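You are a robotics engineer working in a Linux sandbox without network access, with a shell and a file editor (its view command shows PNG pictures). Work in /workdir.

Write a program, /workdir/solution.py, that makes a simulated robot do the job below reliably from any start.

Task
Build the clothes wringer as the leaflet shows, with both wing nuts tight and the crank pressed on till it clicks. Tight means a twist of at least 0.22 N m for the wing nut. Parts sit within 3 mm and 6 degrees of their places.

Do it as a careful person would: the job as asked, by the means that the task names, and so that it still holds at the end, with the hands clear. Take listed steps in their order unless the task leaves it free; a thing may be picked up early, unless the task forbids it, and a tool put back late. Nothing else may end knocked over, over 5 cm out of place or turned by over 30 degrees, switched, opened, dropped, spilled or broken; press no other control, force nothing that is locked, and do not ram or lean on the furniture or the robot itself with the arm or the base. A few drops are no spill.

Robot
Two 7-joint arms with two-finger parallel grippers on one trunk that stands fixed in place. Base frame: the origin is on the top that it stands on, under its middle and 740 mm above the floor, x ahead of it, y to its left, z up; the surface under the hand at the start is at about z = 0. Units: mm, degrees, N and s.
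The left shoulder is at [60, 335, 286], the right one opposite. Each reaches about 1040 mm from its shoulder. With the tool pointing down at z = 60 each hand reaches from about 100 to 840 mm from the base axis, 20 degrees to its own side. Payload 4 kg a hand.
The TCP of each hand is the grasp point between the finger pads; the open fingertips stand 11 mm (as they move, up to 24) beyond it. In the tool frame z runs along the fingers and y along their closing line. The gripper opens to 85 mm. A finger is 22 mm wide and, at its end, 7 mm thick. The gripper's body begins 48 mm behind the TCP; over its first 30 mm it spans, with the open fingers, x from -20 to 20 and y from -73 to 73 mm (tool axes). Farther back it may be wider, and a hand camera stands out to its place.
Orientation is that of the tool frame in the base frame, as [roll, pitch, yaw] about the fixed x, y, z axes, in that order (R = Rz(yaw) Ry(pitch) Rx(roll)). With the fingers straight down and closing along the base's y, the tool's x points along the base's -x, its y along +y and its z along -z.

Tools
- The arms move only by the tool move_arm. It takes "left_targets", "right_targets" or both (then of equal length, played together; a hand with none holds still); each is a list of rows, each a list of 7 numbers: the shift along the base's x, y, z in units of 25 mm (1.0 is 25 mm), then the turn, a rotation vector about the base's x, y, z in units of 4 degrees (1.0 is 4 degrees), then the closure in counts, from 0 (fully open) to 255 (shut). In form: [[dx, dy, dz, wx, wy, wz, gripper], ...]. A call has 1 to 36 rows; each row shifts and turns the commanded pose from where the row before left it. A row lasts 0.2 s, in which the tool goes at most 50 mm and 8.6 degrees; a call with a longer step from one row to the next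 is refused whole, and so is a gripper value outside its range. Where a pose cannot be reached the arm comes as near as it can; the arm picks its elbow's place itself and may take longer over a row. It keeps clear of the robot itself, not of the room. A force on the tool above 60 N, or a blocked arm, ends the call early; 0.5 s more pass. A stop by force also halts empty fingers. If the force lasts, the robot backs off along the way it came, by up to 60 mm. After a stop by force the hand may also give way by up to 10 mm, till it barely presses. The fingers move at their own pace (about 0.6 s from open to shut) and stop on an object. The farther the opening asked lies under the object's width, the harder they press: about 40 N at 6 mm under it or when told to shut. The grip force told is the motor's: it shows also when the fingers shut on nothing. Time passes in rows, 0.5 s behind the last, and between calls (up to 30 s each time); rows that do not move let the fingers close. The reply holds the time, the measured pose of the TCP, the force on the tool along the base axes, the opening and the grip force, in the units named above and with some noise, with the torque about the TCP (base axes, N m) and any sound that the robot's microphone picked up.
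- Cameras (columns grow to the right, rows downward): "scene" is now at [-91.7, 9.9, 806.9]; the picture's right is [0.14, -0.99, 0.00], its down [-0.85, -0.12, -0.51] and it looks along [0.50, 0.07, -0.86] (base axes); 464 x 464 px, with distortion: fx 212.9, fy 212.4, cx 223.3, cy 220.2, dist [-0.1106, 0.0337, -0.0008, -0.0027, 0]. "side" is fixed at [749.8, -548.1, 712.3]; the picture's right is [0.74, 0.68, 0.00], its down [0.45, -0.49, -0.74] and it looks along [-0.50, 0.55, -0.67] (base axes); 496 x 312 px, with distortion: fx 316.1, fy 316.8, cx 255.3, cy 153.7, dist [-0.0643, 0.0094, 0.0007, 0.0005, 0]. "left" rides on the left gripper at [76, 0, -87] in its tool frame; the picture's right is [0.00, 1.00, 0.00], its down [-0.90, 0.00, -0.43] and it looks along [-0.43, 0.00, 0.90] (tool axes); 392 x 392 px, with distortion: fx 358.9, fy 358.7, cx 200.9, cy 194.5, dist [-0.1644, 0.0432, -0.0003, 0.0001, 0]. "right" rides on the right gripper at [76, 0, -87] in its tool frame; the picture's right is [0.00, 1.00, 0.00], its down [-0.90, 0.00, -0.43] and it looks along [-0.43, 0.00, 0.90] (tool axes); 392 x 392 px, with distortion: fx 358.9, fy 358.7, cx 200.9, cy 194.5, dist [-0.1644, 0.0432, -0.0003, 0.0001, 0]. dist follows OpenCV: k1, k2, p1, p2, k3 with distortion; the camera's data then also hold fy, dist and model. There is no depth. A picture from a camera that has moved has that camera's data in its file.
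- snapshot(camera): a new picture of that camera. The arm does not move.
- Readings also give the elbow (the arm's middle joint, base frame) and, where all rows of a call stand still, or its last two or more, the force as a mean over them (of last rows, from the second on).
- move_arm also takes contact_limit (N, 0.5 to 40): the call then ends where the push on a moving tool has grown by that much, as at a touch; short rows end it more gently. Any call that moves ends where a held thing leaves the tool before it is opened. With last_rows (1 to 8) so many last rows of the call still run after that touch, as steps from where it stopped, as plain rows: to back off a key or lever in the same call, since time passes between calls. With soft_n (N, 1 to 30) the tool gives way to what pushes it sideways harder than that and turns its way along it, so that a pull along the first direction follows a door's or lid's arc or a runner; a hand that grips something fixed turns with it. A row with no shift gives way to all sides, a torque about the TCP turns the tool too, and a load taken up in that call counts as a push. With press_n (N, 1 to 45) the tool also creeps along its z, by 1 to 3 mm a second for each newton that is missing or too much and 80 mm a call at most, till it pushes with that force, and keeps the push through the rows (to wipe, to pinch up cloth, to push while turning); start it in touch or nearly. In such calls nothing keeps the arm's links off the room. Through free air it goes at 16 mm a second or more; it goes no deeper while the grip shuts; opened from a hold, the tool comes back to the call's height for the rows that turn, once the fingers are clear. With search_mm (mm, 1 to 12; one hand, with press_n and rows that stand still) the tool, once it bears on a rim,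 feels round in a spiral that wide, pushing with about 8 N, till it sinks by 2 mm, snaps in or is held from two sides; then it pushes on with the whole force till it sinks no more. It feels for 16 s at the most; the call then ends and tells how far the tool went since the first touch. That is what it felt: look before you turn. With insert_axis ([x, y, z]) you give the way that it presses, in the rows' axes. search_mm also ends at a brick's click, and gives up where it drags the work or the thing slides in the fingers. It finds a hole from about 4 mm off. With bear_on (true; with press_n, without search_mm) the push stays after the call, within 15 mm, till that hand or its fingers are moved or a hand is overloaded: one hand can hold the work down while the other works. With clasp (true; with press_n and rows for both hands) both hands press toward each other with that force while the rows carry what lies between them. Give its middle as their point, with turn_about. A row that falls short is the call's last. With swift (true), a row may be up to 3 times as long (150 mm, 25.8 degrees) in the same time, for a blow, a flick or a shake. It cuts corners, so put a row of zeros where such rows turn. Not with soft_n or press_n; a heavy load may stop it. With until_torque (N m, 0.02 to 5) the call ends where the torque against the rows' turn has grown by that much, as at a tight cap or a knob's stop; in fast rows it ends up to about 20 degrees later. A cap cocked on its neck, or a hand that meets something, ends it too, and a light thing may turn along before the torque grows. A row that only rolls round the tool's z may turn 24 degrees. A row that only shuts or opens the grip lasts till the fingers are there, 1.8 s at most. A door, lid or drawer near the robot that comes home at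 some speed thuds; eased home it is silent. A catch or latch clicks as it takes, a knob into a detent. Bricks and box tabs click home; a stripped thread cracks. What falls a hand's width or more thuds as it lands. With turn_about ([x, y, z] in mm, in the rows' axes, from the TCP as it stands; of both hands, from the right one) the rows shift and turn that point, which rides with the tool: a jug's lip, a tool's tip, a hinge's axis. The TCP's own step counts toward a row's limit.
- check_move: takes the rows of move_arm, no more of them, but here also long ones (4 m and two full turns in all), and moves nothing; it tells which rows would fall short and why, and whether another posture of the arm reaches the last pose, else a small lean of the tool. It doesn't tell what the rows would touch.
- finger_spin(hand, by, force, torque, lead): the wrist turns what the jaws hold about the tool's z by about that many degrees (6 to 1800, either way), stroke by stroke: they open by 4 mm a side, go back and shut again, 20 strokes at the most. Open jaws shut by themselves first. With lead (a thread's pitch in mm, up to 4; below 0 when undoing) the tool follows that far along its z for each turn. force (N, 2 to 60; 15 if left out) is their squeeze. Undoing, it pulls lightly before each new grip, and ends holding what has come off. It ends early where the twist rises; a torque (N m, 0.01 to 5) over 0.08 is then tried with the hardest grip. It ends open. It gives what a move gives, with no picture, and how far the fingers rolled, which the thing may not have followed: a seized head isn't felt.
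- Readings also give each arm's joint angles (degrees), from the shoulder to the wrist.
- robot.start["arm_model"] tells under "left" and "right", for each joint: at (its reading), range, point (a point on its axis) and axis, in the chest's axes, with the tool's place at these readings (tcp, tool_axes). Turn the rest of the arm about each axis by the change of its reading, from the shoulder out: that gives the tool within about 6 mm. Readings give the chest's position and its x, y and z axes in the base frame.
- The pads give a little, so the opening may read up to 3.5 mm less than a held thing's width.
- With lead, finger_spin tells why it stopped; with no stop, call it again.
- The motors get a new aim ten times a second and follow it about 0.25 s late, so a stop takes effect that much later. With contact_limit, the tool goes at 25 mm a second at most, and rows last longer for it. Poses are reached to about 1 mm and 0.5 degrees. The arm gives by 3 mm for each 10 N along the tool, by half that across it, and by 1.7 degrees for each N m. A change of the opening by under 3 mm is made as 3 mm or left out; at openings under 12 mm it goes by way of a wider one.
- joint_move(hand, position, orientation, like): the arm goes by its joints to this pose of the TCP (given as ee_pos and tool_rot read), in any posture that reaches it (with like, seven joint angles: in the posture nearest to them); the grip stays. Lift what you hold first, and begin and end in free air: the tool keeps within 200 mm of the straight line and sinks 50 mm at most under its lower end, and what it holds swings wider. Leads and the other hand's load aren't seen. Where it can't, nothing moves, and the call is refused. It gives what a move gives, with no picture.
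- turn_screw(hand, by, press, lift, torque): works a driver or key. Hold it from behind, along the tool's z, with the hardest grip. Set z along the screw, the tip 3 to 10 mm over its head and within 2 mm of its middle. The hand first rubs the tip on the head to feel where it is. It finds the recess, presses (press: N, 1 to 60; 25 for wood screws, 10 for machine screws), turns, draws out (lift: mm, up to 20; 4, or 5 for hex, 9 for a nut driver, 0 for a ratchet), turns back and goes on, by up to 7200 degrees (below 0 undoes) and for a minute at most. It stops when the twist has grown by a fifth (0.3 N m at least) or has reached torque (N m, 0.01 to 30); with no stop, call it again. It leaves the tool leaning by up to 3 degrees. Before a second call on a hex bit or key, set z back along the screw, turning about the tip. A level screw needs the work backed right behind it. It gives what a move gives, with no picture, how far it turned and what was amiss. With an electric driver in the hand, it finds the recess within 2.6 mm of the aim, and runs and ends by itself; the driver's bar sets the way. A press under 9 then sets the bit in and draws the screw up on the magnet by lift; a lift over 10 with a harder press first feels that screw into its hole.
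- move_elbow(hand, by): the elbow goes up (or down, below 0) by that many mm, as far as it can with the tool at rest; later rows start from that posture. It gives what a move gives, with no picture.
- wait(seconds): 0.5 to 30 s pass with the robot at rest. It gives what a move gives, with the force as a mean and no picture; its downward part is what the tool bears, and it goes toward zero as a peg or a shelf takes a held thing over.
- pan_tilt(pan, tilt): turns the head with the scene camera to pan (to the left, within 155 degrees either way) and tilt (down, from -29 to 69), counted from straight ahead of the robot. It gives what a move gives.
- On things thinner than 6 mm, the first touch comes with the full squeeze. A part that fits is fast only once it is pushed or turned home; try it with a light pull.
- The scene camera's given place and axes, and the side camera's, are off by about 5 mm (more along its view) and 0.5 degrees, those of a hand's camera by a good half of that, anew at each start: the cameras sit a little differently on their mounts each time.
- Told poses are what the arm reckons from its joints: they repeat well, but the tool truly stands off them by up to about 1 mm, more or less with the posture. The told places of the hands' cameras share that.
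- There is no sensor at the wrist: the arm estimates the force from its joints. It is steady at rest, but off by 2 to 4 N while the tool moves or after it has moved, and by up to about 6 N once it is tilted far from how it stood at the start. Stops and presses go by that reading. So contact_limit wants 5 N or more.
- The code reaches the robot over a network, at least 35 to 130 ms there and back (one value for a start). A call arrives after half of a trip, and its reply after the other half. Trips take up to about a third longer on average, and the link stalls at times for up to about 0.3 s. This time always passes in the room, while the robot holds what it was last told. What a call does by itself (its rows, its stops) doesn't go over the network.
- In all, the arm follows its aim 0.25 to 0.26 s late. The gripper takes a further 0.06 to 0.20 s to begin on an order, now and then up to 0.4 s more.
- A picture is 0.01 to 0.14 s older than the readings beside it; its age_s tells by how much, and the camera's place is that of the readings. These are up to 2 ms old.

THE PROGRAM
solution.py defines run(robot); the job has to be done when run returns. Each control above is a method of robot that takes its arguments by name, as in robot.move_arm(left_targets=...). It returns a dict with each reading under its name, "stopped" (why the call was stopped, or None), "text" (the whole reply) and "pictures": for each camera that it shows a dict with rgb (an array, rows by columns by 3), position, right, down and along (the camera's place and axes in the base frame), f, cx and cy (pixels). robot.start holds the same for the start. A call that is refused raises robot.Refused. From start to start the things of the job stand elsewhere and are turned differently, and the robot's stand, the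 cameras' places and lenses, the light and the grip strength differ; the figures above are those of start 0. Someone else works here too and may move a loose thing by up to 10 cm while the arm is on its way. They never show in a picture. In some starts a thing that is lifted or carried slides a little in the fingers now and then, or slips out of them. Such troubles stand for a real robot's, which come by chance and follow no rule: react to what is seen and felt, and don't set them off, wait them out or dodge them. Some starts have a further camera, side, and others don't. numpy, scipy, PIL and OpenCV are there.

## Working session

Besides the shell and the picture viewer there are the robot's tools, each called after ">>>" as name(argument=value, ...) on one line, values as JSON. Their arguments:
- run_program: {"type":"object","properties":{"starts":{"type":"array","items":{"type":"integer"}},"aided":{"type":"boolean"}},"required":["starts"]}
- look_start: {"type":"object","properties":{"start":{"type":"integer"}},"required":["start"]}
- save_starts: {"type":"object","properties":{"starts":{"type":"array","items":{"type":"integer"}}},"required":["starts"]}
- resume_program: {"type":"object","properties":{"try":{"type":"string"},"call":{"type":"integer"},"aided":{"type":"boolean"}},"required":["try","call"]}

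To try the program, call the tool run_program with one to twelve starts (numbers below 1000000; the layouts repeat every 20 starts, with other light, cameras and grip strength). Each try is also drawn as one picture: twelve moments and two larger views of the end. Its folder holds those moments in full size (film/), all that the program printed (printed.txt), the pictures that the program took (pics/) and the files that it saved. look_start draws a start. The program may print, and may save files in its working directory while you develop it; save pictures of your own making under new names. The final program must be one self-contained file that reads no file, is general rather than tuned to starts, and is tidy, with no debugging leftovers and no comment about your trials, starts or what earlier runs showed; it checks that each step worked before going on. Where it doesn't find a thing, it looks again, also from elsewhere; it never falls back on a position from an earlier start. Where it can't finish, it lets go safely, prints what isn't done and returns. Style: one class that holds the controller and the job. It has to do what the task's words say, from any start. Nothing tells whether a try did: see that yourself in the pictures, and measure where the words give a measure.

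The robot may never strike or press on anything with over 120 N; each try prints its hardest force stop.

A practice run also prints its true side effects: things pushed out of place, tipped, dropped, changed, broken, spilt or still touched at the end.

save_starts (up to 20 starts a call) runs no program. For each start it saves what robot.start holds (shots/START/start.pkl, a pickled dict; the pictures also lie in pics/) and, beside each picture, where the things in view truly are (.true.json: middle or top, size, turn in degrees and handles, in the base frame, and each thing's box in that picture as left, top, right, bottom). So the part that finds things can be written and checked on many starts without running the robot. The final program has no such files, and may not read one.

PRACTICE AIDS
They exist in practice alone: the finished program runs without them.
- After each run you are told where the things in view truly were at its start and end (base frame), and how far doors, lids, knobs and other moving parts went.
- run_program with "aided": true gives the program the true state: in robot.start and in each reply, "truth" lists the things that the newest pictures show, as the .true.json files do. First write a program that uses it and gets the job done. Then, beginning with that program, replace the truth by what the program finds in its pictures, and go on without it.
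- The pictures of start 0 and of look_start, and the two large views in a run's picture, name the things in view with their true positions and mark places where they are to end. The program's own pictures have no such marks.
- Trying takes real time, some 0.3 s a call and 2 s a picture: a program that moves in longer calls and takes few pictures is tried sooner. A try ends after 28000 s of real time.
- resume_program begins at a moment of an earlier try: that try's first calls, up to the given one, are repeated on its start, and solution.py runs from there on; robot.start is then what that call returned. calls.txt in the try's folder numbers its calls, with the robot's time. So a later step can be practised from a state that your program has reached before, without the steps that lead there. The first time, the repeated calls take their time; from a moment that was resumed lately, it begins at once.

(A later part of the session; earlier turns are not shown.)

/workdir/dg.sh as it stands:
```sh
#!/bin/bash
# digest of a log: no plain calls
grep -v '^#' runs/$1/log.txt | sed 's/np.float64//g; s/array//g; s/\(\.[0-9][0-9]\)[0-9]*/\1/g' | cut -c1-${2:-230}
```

>>> run_program(starts=[60,61,63,64,65,67,68,69,70,71,72,73], aided=true)

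```text
start 60: the program ran to its end; ended at 1266 s after 616 calls; force stops 0; side effects: none; picture: runs/031_start60/film.png
truly, at the start (base frame, mm): wringer frame middle [385.0, 101.0, 101.0], turned -4.0 degrees; drip pan middle [280.0, 293.0, 15.0], turned 0.0 degrees; bearing block middle [187.0, -205.0, 15.0], turned -90.0 degrees; pressure block middle [311.0, -205.0, 18.0], turned -90.0 degrees; bearing block middle [249.0, -205.0, 15.0], turned -90.0 degrees; pressure block middle [358.0, -180.0, 18.0], turned 85.0 degrees; crank roller middle [280.0, 441.0, 24.0], turned -90.0 degrees; top roller middle [265.0, 371.0, 24.0], turned -90.0 degrees; leaf spring middle [280.0, -269.0, 13.0], turned 0.0 degrees; top bar middle [280.0, -351.0, 12.0], turned 0.0 degrees; wing nut middle [177.0, 160.0, 16.0], turned 0.0 degrees; wing nut middle [177.0, 88.0, 16.0], turned 0.0 degrees; wringer crank middle [178.0, -9.0, 17.0], turned 0.0 degrees; wringer leaflet middle [535.0, -220.0, 133.0], turned -90.0 degrees; wringer tray middle [280.0, -285.0, 7.0], turned -90.0 degrees; roller tray middle [280.0, 365.0, 7.0], turned -90.0 degrees
truly, at the end (base frame, mm): wringer frame middle [385.0, 101.0, 101.0], turned -4.0 degrees; drip pan middle [278.0, 238.0, 25.0], turned 90.0 degrees; bearing block middle [187.0, -205.0, 15.0], turned -90.0 degrees; pressure block middle [311.0, -205.0, 18.0], turned -90.0 degrees; bearing block middle [249.0, -205.0, 15.0], turned -90.0 degrees; pressure block middle [358.0, -180.0, 18.0], turned 85.0 degrees; crank roller middle [280.0, 441.0, 24.0], turned -90.0 degrees; top roller middle [265.0, 371.0, 24.0], turned -90.0 degrees; leaf spring middle [280.0, -269.0, 13.0], turned 0.0 degrees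; top bar middle [280.0, -351.0, 12.0], turned 0.0 degrees; wing nut middle [177.0, 160.0, 16.0], turned 0.0 degrees; wing nut middle [177.0, 88.0, 16.0], turned 0.0 degrees; wringer crank middle [178.0, -9.0, 17.0], turned 0.0 degrees; roller tray middle [280.0, 365.0, 7.0], turned -90.0 degrees; wringer tray middle [280.0, -285.0, 7.0], turned -90.0 degrees
drip pan: it slipped out of the fingers
drip pan: it does not lie so that it can be fitted
drip pan: the fingers met something
drip pan: no hand can get at it
drip pan: the arm did not get there
drip pan: the arm did not get there
drip pan: the arm did not get there
drip pan: the arm did not get there
Not done: drip pan, bearing block, bearing block, crank roller, top roller, pressure block, pressure block, leaf spring, top bar, wing nut, wing nut, crank

start 61: the program ran to its end; ended at 2226 s after 1098 calls; force stops 0; side effects: none; picture: runs/031_start61/film.png
truly, at the start (base frame, mm): wringer frame middle [327.0, 132.0, 101.0], turned 101.0 degrees; drip pan middle [280.0, 343.0, 15.0], turned 0.0 degrees; bearing block middle [187.0, -155.0, 15.0], turned -90.0 degrees; pressure block middle [311.0, -155.0, 18.0], turned -90.0 degrees; bearing block middle [249.0, -155.0, 15.0], turned -90.0 degrees; pressure block middle [373.0, -155.0, 18.0], turned -90.0 degrees; crank roller middle [280.0, 491.0, 24.0], turned -90.0 degrees; top roller middle [265.0, 421.0, 24.0], turned -90.0 degrees; leaf spring middle [280.0, -219.0, 13.0], turned 0.0 degrees; top bar middle [280.0, -301.0, 12.0], turned 0.0 degrees; wing nut middle [177.0, 210.0, 16.0], turned 0.0 degrees; wing nut middle [177.0, 138.0, 16.0], turned 0.0 degrees; wringer crank middle [178.0, 41.0, 17.0], turned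 0.0 degrees; wringer leaflet middle [538.0, -166.0, 133.0], turned -91.0 degrees; wringer tray middle [280.0, -235.0, 7.0], turned -90.0 degrees; roller tray middle [280.0, 415.0, 7.0], turned -90.0 degrees
truly, at the end (base frame, mm): wringer frame middle [327.0, 132.0, 101.0], turned 101.0 degrees; drip pan middle [303.0, 350.0, 15.0], turned 21.0 degrees; bearing block middle [187.0, -155.0, 15.0], turned -90.0 degrees; pressure block middle [311.0, -155.0, 18.0], turned -90.0 degrees; bearing block middle [249.0, -155.0, 15.0], turned -90.0 degrees; pressure block middle [373.0, -155.0, 18.0], turned -90.0 degrees; crank roller middle [281.0, 492.0, 24.0], turned -89.0 degrees; top roller middle [267.0, 421.0, 24.0], turned -89.0 degrees; leaf spring middle [280.0, -219.0, 13.0], turned 0.0 degrees; top bar middle [280.0, -301.0, 12.0], turned 0.0 degrees; wing nut middle [177.0, 210.0, 16.0], turned 0.0 degrees; wing nut middle [177.0, 138.0, 16.0], turned 0.0 degrees; wringer crank middle [178.0, 41.0, 17.0], turned 0.0 degrees; roller tray middle [282.0, 416.0, 7.0], turned -89.0 degrees
drip pan: it does not lie so that it can be fitted
drip pan: it does not lie so that it can be fitted
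drip pan: it does not lie so that it can be fitted
drip pan: the fingers met something
drip pan: it does not lie so that it can be fitted
drip pan: the fingers met something
drip pan: no hand can get at it
drip pan: no hand can get at it
Not done: drip pan, bearing block, bearing block, crank roller, top roller, pressure block, pressure block, leaf spring, top bar, wing nut, wing nut, crank

start 63: the program ran to its end; ended at 1397 s after 652 calls; force stops 0; side effects: none; picture: runs/031_start63/film.png
truly, at the start (base frame, mm): wringer frame middle [343.0, 42.0, 101.0], turned -97.0 degrees; drip pan middle [280.0, 293.0, 15.0], turned 0.0 degrees; bearing block middle [187.0, -205.0, 15.0], turned -90.0 degrees; pressure block middle [317.0, -191.0, 18.0], turned -95.0 degrees; bearing block middle [249.0, -205.0, 15.0], turned -90.0 degrees; pressure block middle [373.0, -205.0, 18.0], turned -90.0 degrees; crank roller middle [280.0, 441.0, 24.0], turned -90.0 degrees; top roller middle [265.0, 371.0, 24.0], turned -90.0 degrees; leaf spring middle [280.0, -269.0, 13.0], turned 0.0 degrees; top bar middle [280.0, -351.0, 12.0], turned 0.0 degrees; wing nut middle [197.0, 155.0, 16.0], turned -3.0 degrees; wing nut middle [156.0, 70.0, 13.0], turned 175.0 degrees; wringer crank middle [188.0, -14.0, 17.0], turned -4.0 degrees; wringer leaflet middle [535.0, -220.0, 133.0], turned -90.0 degrees; wringer tray middle [280.0, -285.0, 7.0], turned -90.0 degrees; crank tray middle [191.0, 55.0, 8.0], turned -93.0 degrees
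truly, at the end (base frame, mm): wringer frame middle [343.0, 42.0, 101.0], turned -97.0 degrees; drip pan middle [320.0, 320.0, 38.0], turned 62.0 degrees; bearing block middle [187.0, -205.0, 15.0], turned -90.0 degrees; pressure block middle [317.0, -191.0, 18.0], turned -95.0 degrees; bearing block middle [249.0, -205.0, 15.0], turned -90.0 degrees; pressure block middle [373.0, -205.0, 18.0], turned -90.0 degrees; crank roller middle [280.0, 441.0, 24.0], turned -90.0 degrees; top roller middle [265.0, 371.0, 24.0], turned -90.0 degrees; leaf spring middle [280.0, -269.0, 13.0], turned 0.0 degrees; top bar middle [280.0, -351.0, 12.0], turned 0.0 degrees; wing nut middle [197.0, 155.0, 16.0], turned -3.0 degrees; wing nut middle [156.0, 70.0, 13.0], turned 175.0 degrees; wringer crank middle [188.0, -14.0, 17.0], turned -4.0 degrees; roller tray middle [280.0, 365.0, 7.0], turned -90.0 degrees; wringer tray middle [280.0, -285.0, 7.0], turned -90.0 degrees
drip pan: it slipped out of the fingers
drip pan: it slipped out of the fingers
drip pan: it slipped out of the fingers
drip pan: no hand can get at it
drip pan: it slipped out of the fingers
drip pan: it is not to be seen
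drip pan: the arm did not get there
drip pan: it does not lie so that it can be fitted
Not done: drip pan, bearing block, bearing block, crank roller, top roller, pressure block, pressure block, leaf spring, top bar, wing nut, wing nut, crank

start 64: the program ran to its end; ended at 1398 s after 666 calls; force stops 0; side effects: none; picture: runs/031_start64/film.png
truly, at the start (base frame, mm): wringer frame middle [343.0, -82.0, 101.0], turned -96.0 degrees; drip pan middle [280.0, 193.0, 15.0], turned 0.0 degrees; bearing block middle [187.0, -305.0, 15.0], turned -90.0 degrees; pressure block middle [299.0, -320.0, 18.0], turned 2.0 degrees; bearing block middle [249.0, -305.0, 15.0], turned -90.0 degrees; pressure block middle [352.0, -318.0, 18.0], turned -114.0 degrees; crank roller middle [280.0, 341.0, 24.0], turned -90.0 degrees; top roller middle [265.0, 271.0, 24.0], turned -90.0 degrees; leaf spring middle [280.0, -369.0, 13.0], turned 0.0 degrees; top bar middle [280.0, -451.0, 12.0], turned 0.0 degrees; wing nut middle [203.0, 44.0, 16.0], turned -2.0 degrees; wing nut middle [222.0, -27.0, 13.0], turned 126.0 degrees; wringer crank middle [197.0, -125.0, 17.0], turned -3.0 degrees; wringer leaflet middle [545.0, -288.0, 133.0], turned -90.0 degrees; wringer tray middle [280.0, -385.0, 7.0], turned -90.0 degrees; roller tray middle [280.0, 265.0, 7.0], turned -90.0 degrees
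truly, at the end (base frame, mm): wringer frame middle [343.0, -82.0, 101.0], turned -96.0 degrees; drip pan middle [238.0, 193.0, 15.0], turned 0.0 degrees; bearing block middle [187.0, -305.0, 15.0], turned -90.0 degrees; pressure block middle [299.0, -320.0, 18.0], turned 2.0 degrees; bearing block middle [249.0, -305.0, 15.0], turned -90.0 degrees; pressure block middle [352.0, -318.0, 18.0], turned -114.0 degrees; crank roller middle [280.0, 341.0, 24.0], turned -90.0 degrees; top roller middle [265.0, 271.0, 24.0], turned -90.0 degrees; leaf spring middle [280.0, -369.0, 13.0], turned 0.0 degrees; top bar middle [280.0, -451.0, 12.0], turned 0.0 degrees; wing nut middle [203.0, 44.0, 16.0], turned -2.0 degrees; wing nut middle [222.0, -27.0, 13.0], turned 126.0 degrees; wringer crank middle [197.0, -125.0, 17.0], turned -3.0 degrees; wringer tray middle [280.0, -385.0, 7.0], turned -90.0 degrees; wringer leaflet middle [545.0, -288.0, 133.0], turned -90.0 degrees; roller tray middle [280.0, 265.0, 7.0], turned -90.0 degrees
drip pan: the arm did not get there
drip pan: it does not lie so that it can be fitted
drip pan: the arm did not get there
drip pan: the arm did not get there
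drip pan: the arm did not get there
drip pan: the arm did not get there
drip pan: the arm did not get there
drip pan: the arm did not get there
Not done: drip pan, bearing block, bearing block, crank roller, top roller, pressure block, pressure block, leaf spring, top bar, wing nut, wing nut, crank

start 65: the program ran to its end; ended at 1301 s after 617 calls; force stops 0; side effects: none; picture: runs/031_start65/film.png
truly, at the start (base frame, mm): wringer frame middle [349.0, 118.0, 101.0], turned -92.0 degrees; drip pan middle [280.0, 343.0, 15.0], turned 0.0 degrees; bearing block middle [187.0, -155.0, 15.0], turned -90.0 degrees; pressure block middle [294.0, -150.0, 18.0], turned 51.0 degrees; bearing block middle [249.0, -155.0, 15.0], turned -90.0 degrees; pressure block middle [346.0, -172.0, 18.0], turned -55.0 degrees; crank roller middle [280.0, 491.0, 24.0], turned -90.0 degrees; top roller middle [265.0, 421.0, 24.0], turned -90.0 degrees; leaf spring middle [280.0, -219.0, 13.0], turned 0.0 degrees; top bar middle [280.0, -301.0, 12.0], turned 0.0 degrees; wing nut middle [186.0, 200.0, 16.0], turned 2.0 degrees; wing nut middle [200.0, 141.0, 13.0], turned -74.0 degrees; wringer crank middle [193.0, 31.0, 17.0], turned 2.0 degrees; wringer leaflet middle [545.0, -155.0, 133.0], turned -90.0 degrees; wringer tray middle [280.0, -235.0, 7.0], turned -90.0 degrees; roller tray middle [280.0, 415.0, 7.0], turned -90.0 degrees
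truly, at the end (base frame, mm): wringer frame middle [349.0, 118.0, 101.0], turned -92.0 degrees; drip pan middle [288.0, 336.0, 15.0], turned 2.0 degrees; bearing block middle [187.0, -155.0, 15.0], turned -90.0 degrees; pressure block middle [294.0, -150.0, 18.0], turned 51.0 degrees; bearing block middle [249.0, -155.0, 15.0], turned -90.0 degrees; pressure block middle [346.0, -172.0, 18.0], turned -55.0 degrees; crank roller middle [281.0, 492.0, 24.0], turned -89.0 degrees; top roller middle [268.0, 422.0, 24.0], turned -89.0 degrees; leaf spring middle [280.0, -219.0, 13.0], turned 0.0 degrees; top bar middle [280.0, -301.0, 12.0], turned 0.0 degrees; wing nut middle [186.0, 200.0, 16.0], turned 2.0 degrees; wing nut middle [200.0, 141.0, 13.0], turned -74.0 degrees; wringer crank middle [193.0, 31.0, 17.0], turned 2.0 degrees; roller tray middle [283.0, 416.0, 7.0], turned -89.0 degrees
drip pan: it is no longer where it was
drip pan: the fingers met something
drip pan: it does not lie so that it can be fitted
drip pan: the fingers met something
drip pan: the fingers met something
drip pan: the fingers met something
drip pan: no hand can get at it
drip pan: it slipped out of the fingers
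Not done: drip pan, bearing block, bearing block, crank roller, top roller, pressure block, pressure block, leaf spring, top bar, wing nut, wing nut, crank

start 67: the program ran to its end; ended at 1835 s after 886 calls; force stops 0; side effects: none; picture: runs/031_start67/film.png
truly, at the start (base frame, mm): wringer frame middle [371.0, 28.0, 101.0], turned -85.0 degrees; drip pan middle [330.0, 243.0, 15.0], turned 0.0 degrees; bearing block middle [237.0, -255.0, 15.0], turned -90.0 degrees; pressure block middle [351.0, -234.0, 18.0], turned 29.0 degrees; bearing block middle [299.0, -255.0, 15.0], turned -90.0 degrees; pressure block middle [446.0, -270.0, 18.0], turned -142.0 degrees; crank roller middle [330.0, 391.0, 24.0], turned -90.0 degrees; top roller middle [315.0, 321.0, 24.0], turned -90.0 degrees; leaf spring middle [330.0, -319.0, 13.0], turned 0.0 degrees; top bar middle [330.0, -401.0, 12.0], turned 0.0 degrees; wing nut middle [227.0, 110.0, 16.0], turned 0.0 degrees; wing nut middle [227.0, 38.0, 16.0], turned 0.0 degrees; wringer crank middle [228.0, -59.0, 17.0], turned 0.0 degrees; wringer leaflet middle [585.0, -270.0, 133.0], turned -90.0 degrees; wringer tray middle [330.0, -335.0, 7.0], turned -90.0 degrees; roller tray middle [330.0, 315.0, 7.0], turned -90.0 degrees
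truly, at the end (base frame, mm): wringer frame middle [371.0, 28.0, 101.0], turned -85.0 degrees; drip pan middle [336.0, 243.0, 15.0], turned -179.0 degrees; bearing block middle [237.0, -255.0, 15.0], turned -90.0 degrees; pressure block middle [351.0, -234.0, 18.0], turned 29.0 degrees; bearing block middle [299.0, -255.0, 15.0], turned -90.0 degrees; pressure block middle [446.0, -270.0, 18.0], turned -142.0 degrees; crank roller middle [329.0, 394.0, 24.0], turned -89.0 degrees; top roller middle [316.0, 324.0, 24.0], turned -89.0 degrees; leaf spring middle [330.0, -319.0, 13.0], turned 0.0 degrees; top bar middle [330.0, -401.0, 12.0], turned 0.0 degrees; wing nut middle [227.0, 110.0, 16.0], turned 0.0 degrees; wing nut middle [227.0, 38.0, 16.0], turned 0.0 degrees; wringer crank middle [228.0, -59.0, 17.0], turned 0.0 degrees; wringer tray middle [330.0, -335.0, 7.0], turned -90.0 degrees; roller tray middle [330.0, 319.0, 7.0], turned -89.0 degrees
drip pan: it slipped out of the fingers
drip pan: it is no longer where it was
drip pan: it does not lie so that it can be fitted
drip pan: the fingers met something
drip pan: it slipped out of the fingers
drip pan: the fingers met something
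drip pan: the fingers met something
drip pan: the fingers met something
Not done: drip pan, bearing block, bearing block, crank roller, top roller, pressure block, pressure block, leaf spring, top bar, wing nut, wing nut, crank

start 68: the program ran to its end; ended at 2739 s after 1359 calls; force stops 0; side effects: none; picture: runs/031_start68/film.png
truly, at the start (base frame, mm): wringer frame middle [331.0, -4.0, 101.0], turned -82.0 degrees; drip pan middle [280.0, 243.0, 15.0], turned 0.0 degrees; bearing block middle [187.0, -255.0, 15.0], turned -90.0 degrees; pressure block middle [311.0, -255.0, 18.0], turned -90.0 degrees; bearing block middle [249.0, -255.0, 15.0], turned -90.0 degrees; pressure block middle [394.0, -270.0, 18.0], turned 87.0 degrees; crank roller middle [280.0, 391.0, 24.0], turned -90.0 degrees; top roller middle [265.0, 321.0, 24.0], turned -90.0 degrees; leaf spring middle [280.0, -319.0, 13.0], turned 0.0 degrees; top bar middle [280.0, -401.0, 12.0], turned 0.0 degrees; wing nut middle [177.0, 110.0, 16.0], turned 0.0 degrees; wing nut middle [177.0, 38.0, 16.0], turned 0.0 degrees; wringer crank middle [178.0, -59.0, 17.0], turned 0.0 degrees; wringer leaflet middle [537.0, -287.0, 133.0], turned -91.0 degrees; wringer tray middle [280.0, -335.0, 7.0], turned -90.0 degrees; crank tray middle [177.0, 10.0, 8.0], turned -90.0 degrees
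truly, at the end (base frame, mm): wringer frame middle [331.0, -4.0, 101.0], turned -82.0 degrees; drip pan middle [331.0, -4.0, 26.0], turned 98.0 degrees; bearing block middle [344.0, -99.0, 56.0], turned -80.0 degrees; pressure block middle [344.0, -99.0, 132.0], turned -82.0 degrees; bearing block middle [318.0, 90.0, 56.0], turned 98.0 degrees; pressure block middle [318.0, 90.0, 132.0], turned 98.0 degrees; crank roller middle [328.0, 14.0, 73.0], turned 8.0 degrees; top roller middle [330.0, -6.0, 112.0], turned -172.0 degrees; leaf spring middle [240.0, -25.0, 14.0], turned 105.0 degrees; top bar middle [280.0, -401.0, 12.0], turned 0.0 degrees; wing nut middle [177.0, 110.0, 16.0], turned 0.0 degrees; wing nut middle [177.0, 38.0, 16.0], turned 0.0 degrees; wringer crank middle [178.0, -59.0, 17.0], turned 0.0 degrees; wringer tray middle [280.0, -335.0, 7.0], turned -90.0 degrees; roller tray middle [280.0, 314.0, 7.0], turned -90.0 degrees; wringer leaflet middle [537.0, -287.0, 133.0], turned -91.0 degrees
bearing block: the fingers met something
bearing block: the fingers met something
bearing block: the fingers met something
bearing block: the fingers met something
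bearing block: it slipped out of the fingers
top roller: it slipped out of the fingers
leaf spring: it slipped out of the fingers
leaf spring: no hand can get at it
leaf spring: no hand can get at it
leaf spring: no hand can get at it
leaf spring: no hand can get at it
leaf spring: no hand can get at it
leaf spring: no hand can get at it
leaf spring: no hand can get at it
Not done: leaf spring, top bar, wing nut, wing nut, crank

start 69: the program ran to its end; ended at 1509 s after 679 calls; force stops 0; side effects: none; picture: runs/031_start69/film.png
truly, at the start (base frame, mm): wringer frame middle [319.0, -60.0, 101.0], turned -80.0 degrees; drip pan middle [280.0, 193.0, 15.0], turned 0.0 degrees; bearing block middle [187.0, -305.0, 15.0], turned -90.0 degrees; pressure block middle [320.0, -296.0, 18.0], turned 89.0 degrees; bearing block middle [249.0, -305.0, 15.0], turned -90.0 degrees; pressure block middle [391.0, -325.0, 18.0], turned -2.0 degrees; crank roller middle [280.0, 341.0, 24.0], turned -90.0 degrees; top roller middle [265.0, 271.0, 24.0], turned -90.0 degrees; leaf spring middle [280.0, -369.0, 13.0], turned 0.0 degrees; top bar middle [280.0, -451.0, 12.0], turned 0.0 degrees; wing nut middle [177.0, 60.0, 16.0], turned 0.0 degrees; wing nut middle [144.0, -47.0, 13.0], turned 177.0 degrees; wringer crank middle [178.0, -109.0, 17.0], turned 0.0 degrees; wringer leaflet middle [541.0, -304.0, 133.0], turned -91.0 degrees; wringer tray middle [280.0, -385.0, 7.0], turned -90.0 degrees
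truly, at the end (base frame, mm): wringer frame middle [319.0, -60.0, 101.0], turned -80.0 degrees; drip pan middle [300.0, 198.0, 15.0], turned -164.0 degrees; bearing block middle [187.0, -305.0, 15.0], turned -90.0 degrees; pressure block middle [320.0, -296.0, 18.0], turned 89.0 degrees; bearing block middle [249.0, -305.0, 15.0], turned -90.0 degrees; pressure block middle [391.0, -325.0, 18.0], turned -2.0 degrees; crank roller middle [281.0, 343.0, 24.0], turned -89.0 degrees; top roller middle [266.0, 272.0, 24.0], turned -89.0 degrees; leaf spring middle [280.0, -369.0, 13.0], turned 0.0 degrees; top bar middle [280.0, -451.0, 12.0], turned 0.0 degrees; wing nut middle [177.0, 60.0, 16.0], turned 0.0 degrees; wing nut middle [144.0, -47.0, 13.0], turned 177.0 degrees; wringer crank middle [178.0, -109.0, 17.0], turned 0.0 degrees; wringer tray middle [280.0, -385.0, 7.0], turned -90.0 degrees; wringer leaflet middle [541.0, -304.0, 133.0], turned -91.0 degrees; roller tray middle [282.0, 267.0, 7.0], turned -89.0 degrees
drip pan: no hand can get at it
drip pan: no hand can get at it
drip pan: it slipped out of the fingers
drip pan: no hand can get at it
drip pan: the fingers met something
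drip pan: it is no longer where it was
drip pan: the arm did not get there
drip pan: the fingers met something
Not done: drip pan, bearing block, bearing block, crank roller, top roller, pressure block, pressure block, leaf spring, top bar, wing nut, wing nut, crank

start 70: the program ran to its end; ended at 1793 s after 853 calls; force stops 0; side effects: none; picture: runs/031_start70/film.png
truly, at the start (base frame, mm): wringer frame middle [324.0, -6.0, 101.0], turned -89.0 degrees; drip pan middle [280.0, 193.0, 15.0], turned 0.0 degrees; bearing block middle [190.0, -311.0, 15.0], turned -90.0 degrees; pressure block middle [314.0, -312.0, 18.0], turned -90.0 degrees; bearing block middle [252.0, -311.0, 15.0], turned -90.0 degrees; pressure block middle [390.0, -333.0, 18.0], turned 14.0 degrees; crank roller middle [280.0, 341.0, 24.0], turned -90.0 degrees; top roller middle [265.0, 271.0, 24.0], turned -90.0 degrees; leaf spring middle [282.0, -376.0, 13.0], turned 0.0 degrees; top bar middle [282.0, -458.0, 12.0], turned 0.0 degrees; wing nut middle [181.0, 47.0, 16.0], turned 1.0 degrees; wing nut middle [147.0, -32.0, 13.0], turned 178.0 degrees; wringer crank middle [185.0, -122.0, 17.0], turned 1.0 degrees; wringer leaflet middle [535.0, -320.0, 133.0], turned -90.0 degrees; wringer tray middle [282.0, -392.0, 7.0], turned -90.0 degrees
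truly, at the end (base frame, mm): wringer frame middle [324.0, -6.0, 101.0], turned -89.0 degrees; drip pan middle [246.0, 189.0, 15.0], turned 180.0 degrees; bearing block middle [190.0, -311.0, 15.0], turned -90.0 degrees; pressure block middle [314.0, -312.0, 18.0], turned -90.0 degrees; bearing block middle [252.0, -311.0, 15.0], turned -90.0 degrees; pressure block middle [390.0, -333.0, 18.0], turned 14.0 degrees; crank roller middle [280.0, 337.0, 24.0], turned -90.0 degrees; top roller middle [266.0, 268.0, 24.0], turned -89.0 degrees; leaf spring middle [282.0, -376.0, 13.0], turned 0.0 degrees; top bar middle [282.0, -458.0, 12.0], turned 0.0 degrees; wing nut middle [181.0, 47.0, 16.0], turned 1.0 degrees; wing nut middle [147.0, -32.0, 13.0], turned 178.0 degrees; wringer crank middle [185.0, -122.0, 17.0], turned 1.0 degrees; wringer tray middle [282.0, -392.0, 7.0], turned -90.0 degrees; wringer leaflet middle [535.0, -320.0, 133.0], turned -90.0 degrees; roller tray middle [281.0, 263.0, 7.0], turned -90.0 degrees
drip pan: the arm did not get there
drip pan: the arm did not get there
drip pan: the arm did not get there
drip pan: no hand can get at it
drip pan: the arm did not get there
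drip pan: the fingers met something
drip pan: the arm did not get there
drip pan: the fingers met something
Not done: drip pan, bearing block, bearing block, crank roller, top roller, pressure block, pressure block, leaf spring, top bar, wing nut, wing nut, crank

start 71: the program ran to its end; ended at 1444 s after 669 calls; force stops 0; side effects: none; picture: runs/031_start71/film.png
truly, at the start (base frame, mm): wringer frame middle [336.0, -50.0, 101.0], turned -90.0 degrees; drip pan middle [280.0, 193.0, 15.0], turned 0.0 degrees; bearing block middle [187.0, -305.0, 15.0], turned -90.0 degrees; pressure block middle [311.0, -305.0, 18.0], turned -90.0 degrees; bearing block middle [249.0, -305.0, 15.0], turned -90.0 degrees; pressure block middle [399.0, -318.0, 18.0], turned 98.0 degrees; crank roller middle [280.0, 341.0, 24.0], turned -90.0 degrees; top roller middle [265.0, 271.0, 24.0], turned -90.0 degrees; leaf spring middle [280.0, -369.0, 13.0], turned 0.0 degrees; top bar middle [280.0, -451.0, 12.0], turned 0.0 degrees; wing nut middle [177.0, 60.0, 16.0], turned 0.0 degrees; wing nut middle [207.0, -34.0, 13.0], turned -73.0 degrees; wringer crank middle [178.0, -109.0, 17.0], turned 0.0 degrees; wringer leaflet middle [538.0, -347.0, 133.0], turned -90.0 degrees; wringer tray middle [280.0, -385.0, 7.0], turned -90.0 degrees; roller tray middle [280.0, 265.0, 7.0], turned -90.0 degrees
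truly, at the end (base frame, mm): wringer frame middle [336.0, -50.0, 101.0], turned -90.0 degrees; drip pan middle [283.0, 186.0, 15.0], turned -10.0 degrees; bearing block middle [187.0, -305.0, 15.0], turned -90.0 degrees; pressure block middle [311.0, -305.0, 18.0], turned -90.0 degrees; bearing block middle [249.0, -305.0, 15.0], turned -90.0 degrees; pressure block middle [399.0, -318.0, 18.0], turned 98.0 degrees; crank roller middle [280.0, 341.0, 24.0], turned -90.0 degrees; top roller middle [265.0, 269.0, 24.0], turned -90.0 degrees; leaf spring middle [280.0, -369.0, 13.0], turned 0.0 degrees; top bar middle [280.0, -451.0, 12.0], turned 0.0 degrees; wing nut middle [177.0, 60.0, 16.0], turned 0.0 degrees; wing nut middle [207.0, -34.0, 13.0], turned -73.0 degrees; wringer crank middle [178.0, -109.0, 17.0], turned 0.0 degrees; wringer tray middle [280.0, -385.0, 7.0], turned -90.0 degrees; wringer leaflet middle [538.0, -347.0, 133.0], turned -90.0 degrees; roller tray middle [280.0, 265.0, 7.0], turned -90.0 degrees
drip pan: no hand can get at it
drip pan: no hand can get at it
drip pan: the arm did not get there
drip pan: no hand can get at it
drip pan: the arm did not get there
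drip pan: the arm did not get there
drip pan: no hand can get at it
drip pan: the fingers met something
Not done: drip pan, bearing block, bearing block, crank roller, top roller, pressure block, pressure block, leaf spring, top bar, wing nut, wing nut, crank

start 72: the program ran to its end; ended at 2227 s after 1050 calls; force stops 0; side effects: none; picture: runs/031_start72/film.png
truly, at the start (base frame, mm): wringer frame middle [424.0, 120.0, 101.0], turned -167.0 degrees; drip pan middle [330.0, 293.0, 15.0], turned 0.0 degrees; bearing block middle [237.0, -205.0, 15.0], turned -90.0 degrees; pressure block middle [361.0, -205.0, 18.0], turned -90.0 degrees; bearing block middle [303.0, -186.0, 15.0], turned -154.0 degrees; pressure block middle [423.0, -205.0, 18.0], turned -90.0 degrees; crank roller middle [330.0, 441.0, 24.0], turned -90.0 degrees; top roller middle [315.0, 371.0, 24.0], turned -90.0 degrees; leaf spring middle [330.0, -269.0, 13.0], turned 0.0 degrees; top bar middle [330.0, -351.0, 12.0], turned 0.0 degrees; wing nut middle [227.0, 160.0, 16.0], turned 0.0 degrees; wing nut middle [203.0, 85.0, 13.0], turned -162.0 degrees; wringer crank middle [228.0, -9.0, 17.0], turned 0.0 degrees; wringer leaflet middle [589.0, -205.0, 133.0], turned -91.0 degrees; roller tray middle [330.0, 365.0, 7.0], turned -90.0 degrees; wringer tray middle [330.0, -285.0, 7.0], turned -90.0 degrees
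truly, at the end (base frame, mm): wringer frame middle [424.0, 120.0, 101.0], turned -167.0 degrees; drip pan middle [347.0, 296.0, 15.0], turned 17.0 degrees; bearing block middle [237.0, -205.0, 15.0], turned -90.0 degrees; pressure block middle [361.0, -205.0, 18.0], turned -90.0 degrees; bearing block middle [303.0, -186.0, 15.0], turned -154.0 degrees; pressure block middle [423.0, -205.0, 18.0], turned -90.0 degrees; crank roller middle [328.0, 436.0, 24.0], turned -90.0 degrees; top roller middle [317.0, 367.0, 24.0], turned -90.0 degrees; leaf spring middle [330.0, -269.0, 13.0], turned 0.0 degrees; top bar middle [330.0, -351.0, 12.0], turned 0.0 degrees; wing nut middle [227.0, 160.0, 16.0], turned 0.0 degrees; wing nut middle [203.0, 85.0, 13.0], turned -162.0 degrees; wringer crank middle [228.0, -9.0, 17.0], turned 0.0 degrees; roller tray middle [328.0, 362.0, 7.0], turned -90.0 degrees; wringer tray middle [330.0, -285.0, 7.0], turned -90.0 degrees
drip pan: it slipped out of the fingers
drip pan: it does not lie so that it can be fitted
drip pan: it does not lie so that it can be fitted
drip pan: it does not lie so that it can be fitted
drip pan: it does not lie so that it can be fitted
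drip pan: no hand can get at it
drip pan: no hand can get at it
drip pan: no hand can get at it
Not done: drip pan, bearing block, bearing block, crank roller, top roller, pressure block, pressure block, leaf spring, top bar, wing nut, wing nut, crank

start 73: the program ran to its end; ended at 1459 s after 706 calls; force stops 0; side effects: none; picture: runs/031_start73/film.png
truly, at the start (base frame, mm): wringer frame middle [397.0, 105.0, 101.0], turned -100.0 degrees; drip pan middle [330.0, 343.0, 15.0], turned 0.0 degrees; bearing block middle [237.0, -155.0, 15.0], turned -90.0 degrees; pressure block middle [361.0, -155.0, 18.0], turned -90.0 degrees; bearing block middle [299.0, -155.0, 15.0], turned -90.0 degrees; pressure block middle [423.0, -155.0, 18.0], turned -90.0 degrees; crank roller middle [330.0, 491.0, 24.0], turned -90.0 degrees; top roller middle [315.0, 421.0, 24.0], turned -90.0 degrees; leaf spring middle [330.0, -219.0, 13.0], turned 0.0 degrees; top bar middle [330.0, -301.0, 12.0], turned 0.0 degrees; wing nut middle [244.0, 197.0, 16.0], turned -2.0 degrees; wing nut middle [267.0, 116.0, 13.0], turned -145.0 degrees; wringer crank middle [238.0, 28.0, 17.0], turned -3.0 degrees; wringer leaflet middle [586.0, -172.0, 133.0], turned -89.0 degrees; wringer tray middle [330.0, -235.0, 7.0], turned -90.0 degrees; roller tray middle [330.0, 415.0, 7.0], turned -90.0 degrees
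truly, at the end (base frame, mm): wringer frame middle [397.0, 105.0, 101.0], turned -100.0 degrees; drip pan middle [346.0, 346.0, 15.0], turned 18.0 degrees; bearing block middle [237.0, -155.0, 15.0], turned -90.0 degrees; pressure block middle [361.0, -155.0, 18.0], turned -90.0 degrees; bearing block middle [299.0, -155.0, 15.0], turned -90.0 degrees; pressure block middle [423.0, -155.0, 18.0], turned -90.0 degrees; crank roller middle [332.0, 485.0, 24.0], turned -90.0 degrees; top roller middle [316.0, 417.0, 24.0], turned -90.0 degrees; leaf spring middle [330.0, -219.0, 13.0], turned 0.0 degrees; top bar middle [330.0, -301.0, 12.0], turned 0.0 degrees; wing nut middle [244.0, 197.0, 16.0], turned -2.0 degrees; wing nut middle [267.0, 116.0, 13.0], turned -145.0 degrees; wringer crank middle [238.0, 28.0, 17.0], turned -3.0 degrees; roller tray middle [332.0, 411.0, 7.0], turned -90.0 degrees
drip pan: it is no longer where it was
drip pan: the fingers met something
drip pan: it does not lie so that it can be fitted
drip pan: no hand can get at it
drip pan: no hand can get at it
drip pan: no hand can get at it
drip pan: no hand can get at it
drip pan: no hand can get at it
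Not done: drip pan, bearing block, bearing block, crank roller, top roller, pressure block, pressure block, leaf spring, top bar, wing nut, wing nut, crank
```

```bash
cd /workdir; for r in runs/031_*; do echo "$r $(./dg.sh $(basename $r) 190 | grep -m1 '^inspect')"; done; ./dg.sh 031_start68 200 | grep -E "^(inspect|SEATED|TROUBLE|plan|INJ|aside)" | head -60
```

```text
runs/031_start60 inspect drip pan [280.68 291.5 23.11] 180 [-0. -0.05 -1. ] True [0.94 0.92] TRUE [280.0, 293.0, 15.0] y0.0 t0 d[0.73 2.53 19. ]
runs/031_start61 inspect drip pan [280.74 341.86 24.31] 0 [-0. 0.04 -1. ] True [0.94 0.92] TRUE [280.0, 343.0, 15.0] y0.0 t0 d[-0.73 -2.05 20.24]
runs/031_start63 inspect drip pan [280.25 291.99 23.38] 0 [-0. 0.07 -1. ] True [0.9 0.91] TRUE [280.0, 293.0, 15.0] y0.0 t0 d[-0.2 -2.32 19.27]
runs/031_start64 inspect drip pan [280.58 192.13 27.74] 180 [-0. 0.02 -1. ] False [0.9 0.91] TRUE [280.0, 193.0, 15.0] y0.0 t0 d[0.63 0.33 23.75]
runs/031_start65 inspect drip pan [279.82 343.11 24.66] -180 [-0.01 -0.05 -1. ] True [0.92 0.9 ] TRUE [280.0, 343.0, 15.0] y0.0 t0 d[0.03 0.87 20.65]
runs/031_start67 inspect drip pan [330.12 240.65 23.15] 0 [-0. 0.07 -1. ] True [0.91 0.91] TRUE [330.0, 243.0, 15.0] y0.0 t0 d[-0.07 -3.67 18.94]
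runs/031_start68 inspect drip pan [278.74 241.92 23.29] 0 [0.01 0.07 -1. ] True [0.88 0.92] TRUE [280.0, 243.0, 15.0] y0.0 t0 d[1.15 -2.52 19.17]
runs/031_start69 inspect drip pan [280.2 191.51 23.39] 0 [0.01 0.08 -1. ] True [0.9 0.91] TRUE [280.0, 193.0, 15.0] y0.0 t0 d[-0.3 -2.95 19.22]
runs/031_start70 inspect drip pan [280.21 192.67 22.45] 0 [0. 0.05 -1. ] True [0.94 0.9 ] TRUE [280.0, 193.0, 15.0] y0.0 t0 d[-0.21 -1.29 18.41]
runs/031_start71 inspect drip pan [279.97 192.95 25.67] -1 [0.03 -0.02 -1. ] True [0.93 0.9 ] TRUE [280.0, 193.0, 15.0] y0.0 t0 d[-0.54 0.36 21.66]
runs/031_start72 inspect drip pan [329.33 292.45 24.8 ] -180 [-0. -0.03 -1. ] True [0.94 0.91] TRUE [330.0, 293.0, 15.0] y0.0 t0 d[-0.64 1.17 20.78]
runs/031_start73 inspect drip pan [330.28 342.39 24.21] -180 [-0. -0.04 -1. ] True [0.92 0.91] TRUE [330.0, 343.0, 15.0] y0.0 t0 d[0.32 1.35 20.18]
plan crank 0.51 left 0.12 ((0.05), 0) 0 lean [24.87 2.94 -0. ] [-31.87 9.4 0. ] w 24 89 -78
plan crank 1.18 left 0.12 ((0.05), 0) 0 lean [24.87 2.94 -0. ] [34.66 -22.66 0. ] w 24 89 106
inspect drip pan [278.74 241.92 23.29] 0 [0.01 0.07 -1. ] True [0.88 0.92] TRUE [280.0, 243.0, 15.0] y0.0 t0 d[1.15 -2.52 19.17]
plan drip pan None 0
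plan drip pan 3.17 left 0.03 ((0.00), 8) 3.0 lean [-4.19 14.69 0. ] [-0.18 15. 0. ] w 58 179 -179
aside [281.45 243.43 26. -180. -1.05 -0. ] [-1.27 14.41 0. ]
inspect drip pan [283.15 241.62 24.08] -180 [-0. -0.06 -1. ] True [0.94 0.91] TRUE [282.0, 243.0, 15.0] y0.0 t0 d[1.17 2.56 19.96]
plan drip pan None 0
plan drip pan 3.27 left 0.73 ((9.17e-07), 8) 0.79 lean [-2.36 59.93 0. ] [-0.7 60. 0. ] w 58 -2 -179
aside [281.45 243.43 68.61 89.71 0.52 -155.38] [-0.67 60.6 0. ]
inspect drip pan [322.88 241.93 1.92] -179 [0.02 0.02 1. ] False [0.71 0.91] TRUE [323.0, 243.0, 15.0] y1.0 t180 d[-0.1 -1.03 2.1 ]
plan drip pan 0.52 right 0.01 ((0.08), 0) 0 lean [-0.78 -9.11 0. ] [9.91 1.34 -0. ] w 58 -179 -82
SEATED drip pan 3 True 0.6 [-0.02 0.14 -0.6 0.36 -0.26 -0.06] [0.59 0.91]
plan bearing block 0.92 left 0.0 ((0.55), 44) 0 lean [0.03 -9.99 0. ] [-1.34 9.91 0. ] w 26 -180 8
inspect bearing block [204.08 -279.69 15.21] -90 [-0. -0.01 1. ] False [0.69 0.49]
plan bearing block 1.07 left 0.05 ((0.55), 44) 0 lean [0.17 -9.38 0. ] [-1.34 9.91 0. ] w 26 -180 8
TROUBLE bearing block the fingers met something
SEATED bearing block 3 False 5.6 [-1.79 -0.49 -5.32 -1.35 -0.84 2.5 ] [0.42 0.01]
plan bearing block 0.9 left 0.0 ((0.55), 44) 0 lean [0.1 -9.99 0. ] [-1.34 9.91 0. ] w 26 -179 8
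inspect bearing block [248.4 -255.04 14.81] 90 [0.01 0. 1. ] False [0.89 0.8 ]
plan bearing block 0.96 left 0.0 ((0.55), 44) 0 lean [0.53 -9.94 0. ] [-1.34 9.91 0. ] w 26 180 8
SEATED bearing block 3 True 0.8 [0.25 -0.15 -0.75 0.13 0.23 0.01] [0.9 0.85] TRUE [318.0, 90.0, 56.0] y98.0 t0 d[-0.64 0.4 1.37]
inspect bearing block [204.06 -279.65 15.04] 90 [-0. 0.01 1. ] False [0.93 0.82] TRUE [205.0, -280.0, 15.0] y-90.0 t0 d[-0.36 -0.94 -0.03]
plan bearing block 0.98 left 0.04 ((0.55), 44) 0 lean [-0.18 -9.7 0. ] [1.34 -9.91 0. ] w 26 -180 -172
TROUBLE bearing block the fingers met something
SEATED bearing block 3 False 7.8 [-6.83 -2.92 -2.2 -2.88 -0.88 -0.34] [0.38 0.06] TRUE [318.0, 90.0, 56.0] y98.0 t0 d[195.93 4.31 -0.46]
inspect bearing block [204.46 -279.53 15.66] 90 [0.01 -0.01 1. ] False [0.85 0.79] TRUE [205.0, -280.0, 15.0] y-90.0 t0 d[-0.48 -0.53 -0.66]
plan bearing block 1.59 left 0.05 ((0.64), 44) 0 lean [0.72 -10.29 0. ] [1.34 -9.91 0. ] w 26 -180 -172
TROUBLE bearing block the fingers met something
SEATED bearing block 3 False 8.0 [4.75 6.42 0.02 1.23 -0.29 2.65] [0.4 0. ] TRUE [318.0, 90.0, 56.0] y98.0 t0 d[184.06 -14.17 -0.89]
inspect bearing block [204.15 -279.49 15.28] 90 [0. 0. 1.] False [0.86 0.81] TRUE [205.0, -280.0, 15.0] y-90.0 t0 d[-0.51 -0.85 -0.28]
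plan bearing block 2.0 left 0.04 ((0.55), 44) 0 lean [0.27 -9.88 0. ] [1.34 -9.91 0. ] w 26 -180 -172
TROUBLE bearing block the fingers met something
SEATED bearing block 3 False 11.5 [11.48 0.32 0.74 -3.57 -1.06 1.78] [0.38 0.14] TRUE [318.0, 90.0, 56.0] y98.0 t0 d[177.84 -5.37 -3.93]
inspect bearing block [203.96 -279.54 15.07] -90 [-0.01 -0.01 1. ] False [0.91 0.82] TRUE [205.0, -280.0, 15.0] y-90.0 t0 d[0.46 1.04 -0.06]
plan bearing block 2.12 left 0.61 ((0.64), 44) 0 lean [0.53 10.33 -0. ] [1.34 -9.91 0. ] w 26 0 -172
INJECTED DROP
TROUBLE bearing block it slipped out of the fingers
SEATED bearing block 3 False 8.0 [-5.73 -1.35 -5.36 -1.93 -1.55 2.14] [0.44 0.06] TRUE [221.0, -239.0, 15.0] y-76.0 t0 d[-113.54 147.54 -27.52]
inspect bearing block [220.6 -239.56 15.08] 104 [-0.02 0. 1. ] False [0.88 0.83] TRUE [221.0, -239.0, 15.0] y-76.0 t0 d[0.45 -0.53 -0.07]
plan bearing block 0.85 left 0.0 ((0.55), 44) 0 lean [1.42 -9.67 0. ] [1.34 -9.91 0. ] w 26 -166 -172
SEATED bearing block 3 True 1.0 [-0.31 -0.03 -0.91 -0.19 1.41 2.46] [0.89 0.78]
inspect crank roller [261.66 390.96 24.2 ] 0 [0. 0. 1.] False [0.79 0.93]
plan crank roller 0.81 left 0.0 ((0.04), 0) 0 lean [0.28 19.99 -0. ] [-19.82 -2.69 0. ] w 40 0 98
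SEATED crank roller 3 True 1.1 [0.34 0.88 0.53 -1.37 -0.06 0.05] [0.84 0.91]
inspect top roller [264.91 321.29 23.78] 0 [0. 0.01 1. ] False [0.82 0.96]
plan top roller 0.7 left 0.01 ((0.15), 0) 0 lean [0.32 19.86 -0. ] [19.82 2.69 -0. ] w 40 180 98
INJECTED DROP
TROUBLE top roller it slipped out of the fingers
SEATED top roller 3 False 13.3 [12.17 -1.6 5.05 -2.71 -0.21 -0.05] [0.36 0. ]
inspect top roller [258.88 224.21 23.47] 177 [0.01 -0.01 1. ] False [0.83 0.93]
plan top roller 0.22 right 0.0 ((0.01), 0) 0 lean [0.01 -9.43 0. ] [9.91 1.34 -0. ] w 40 177 -82
SEATED top roller 3 True 1.8 [-1.65 0.66 -0.42 -1. -0.21 -0.08] [0.91 0.93] TRUE [330.0, -6.0, 112.0] y-172.0 t90 d[0.09 -0.1 0.03]
plan pressure block 0.5 right 0.0 ((0.29), 0) 0 lean [-0.66 -9.99 0. ] [1.34 -9.91 0. ] w 26 176 -172
inspect pressure block [393.62 -270.55 19.29] 87 [0.01 -0.01 1. ] False [0.86 0.84] TRUE [394.0, -270.0, 18.0] y87.0 t0 d[0.55 -0.34 -1.29]
plan pressure block 0.51 right 0.0 ((0.29), 0) 0 lean [-0.09 -10.31 0. ] [1.34 -9.91 0. ] w 26 177 -172
SEATED pressure block 3 True 1.1 [-0.29 -0.59 0.94 -0.19 1.15 1.39] [0.87 0.65] TRUE [319.0, 90.0, 132.0] y98.0 t1 d[0.68 -0.87 -0.38]
inspect pressure block [310.39 -255.3 18.27] 90 [0. 0. 1.] False [0.9 0.85] TRUE [311.0, -255.0, 18.0] y-90.0 t0 d[0.3 -0.61 -0.27]
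plan pressure block 0.59 right 0.0 ((0.29), 0) 0 lean [0.17 10.11 -0. ] [-1.34 9.91 0. ] w 26 180 -172
SEATED pressure block 3 True 1.8 [0.04 -0.41 1.73 -0.2 -0.74 1.18] [0.89 0.74] TRUE [344.0, -99.0, 132.0] y-82.0 t0 d[-0.53 -0.38 -1.17]
```

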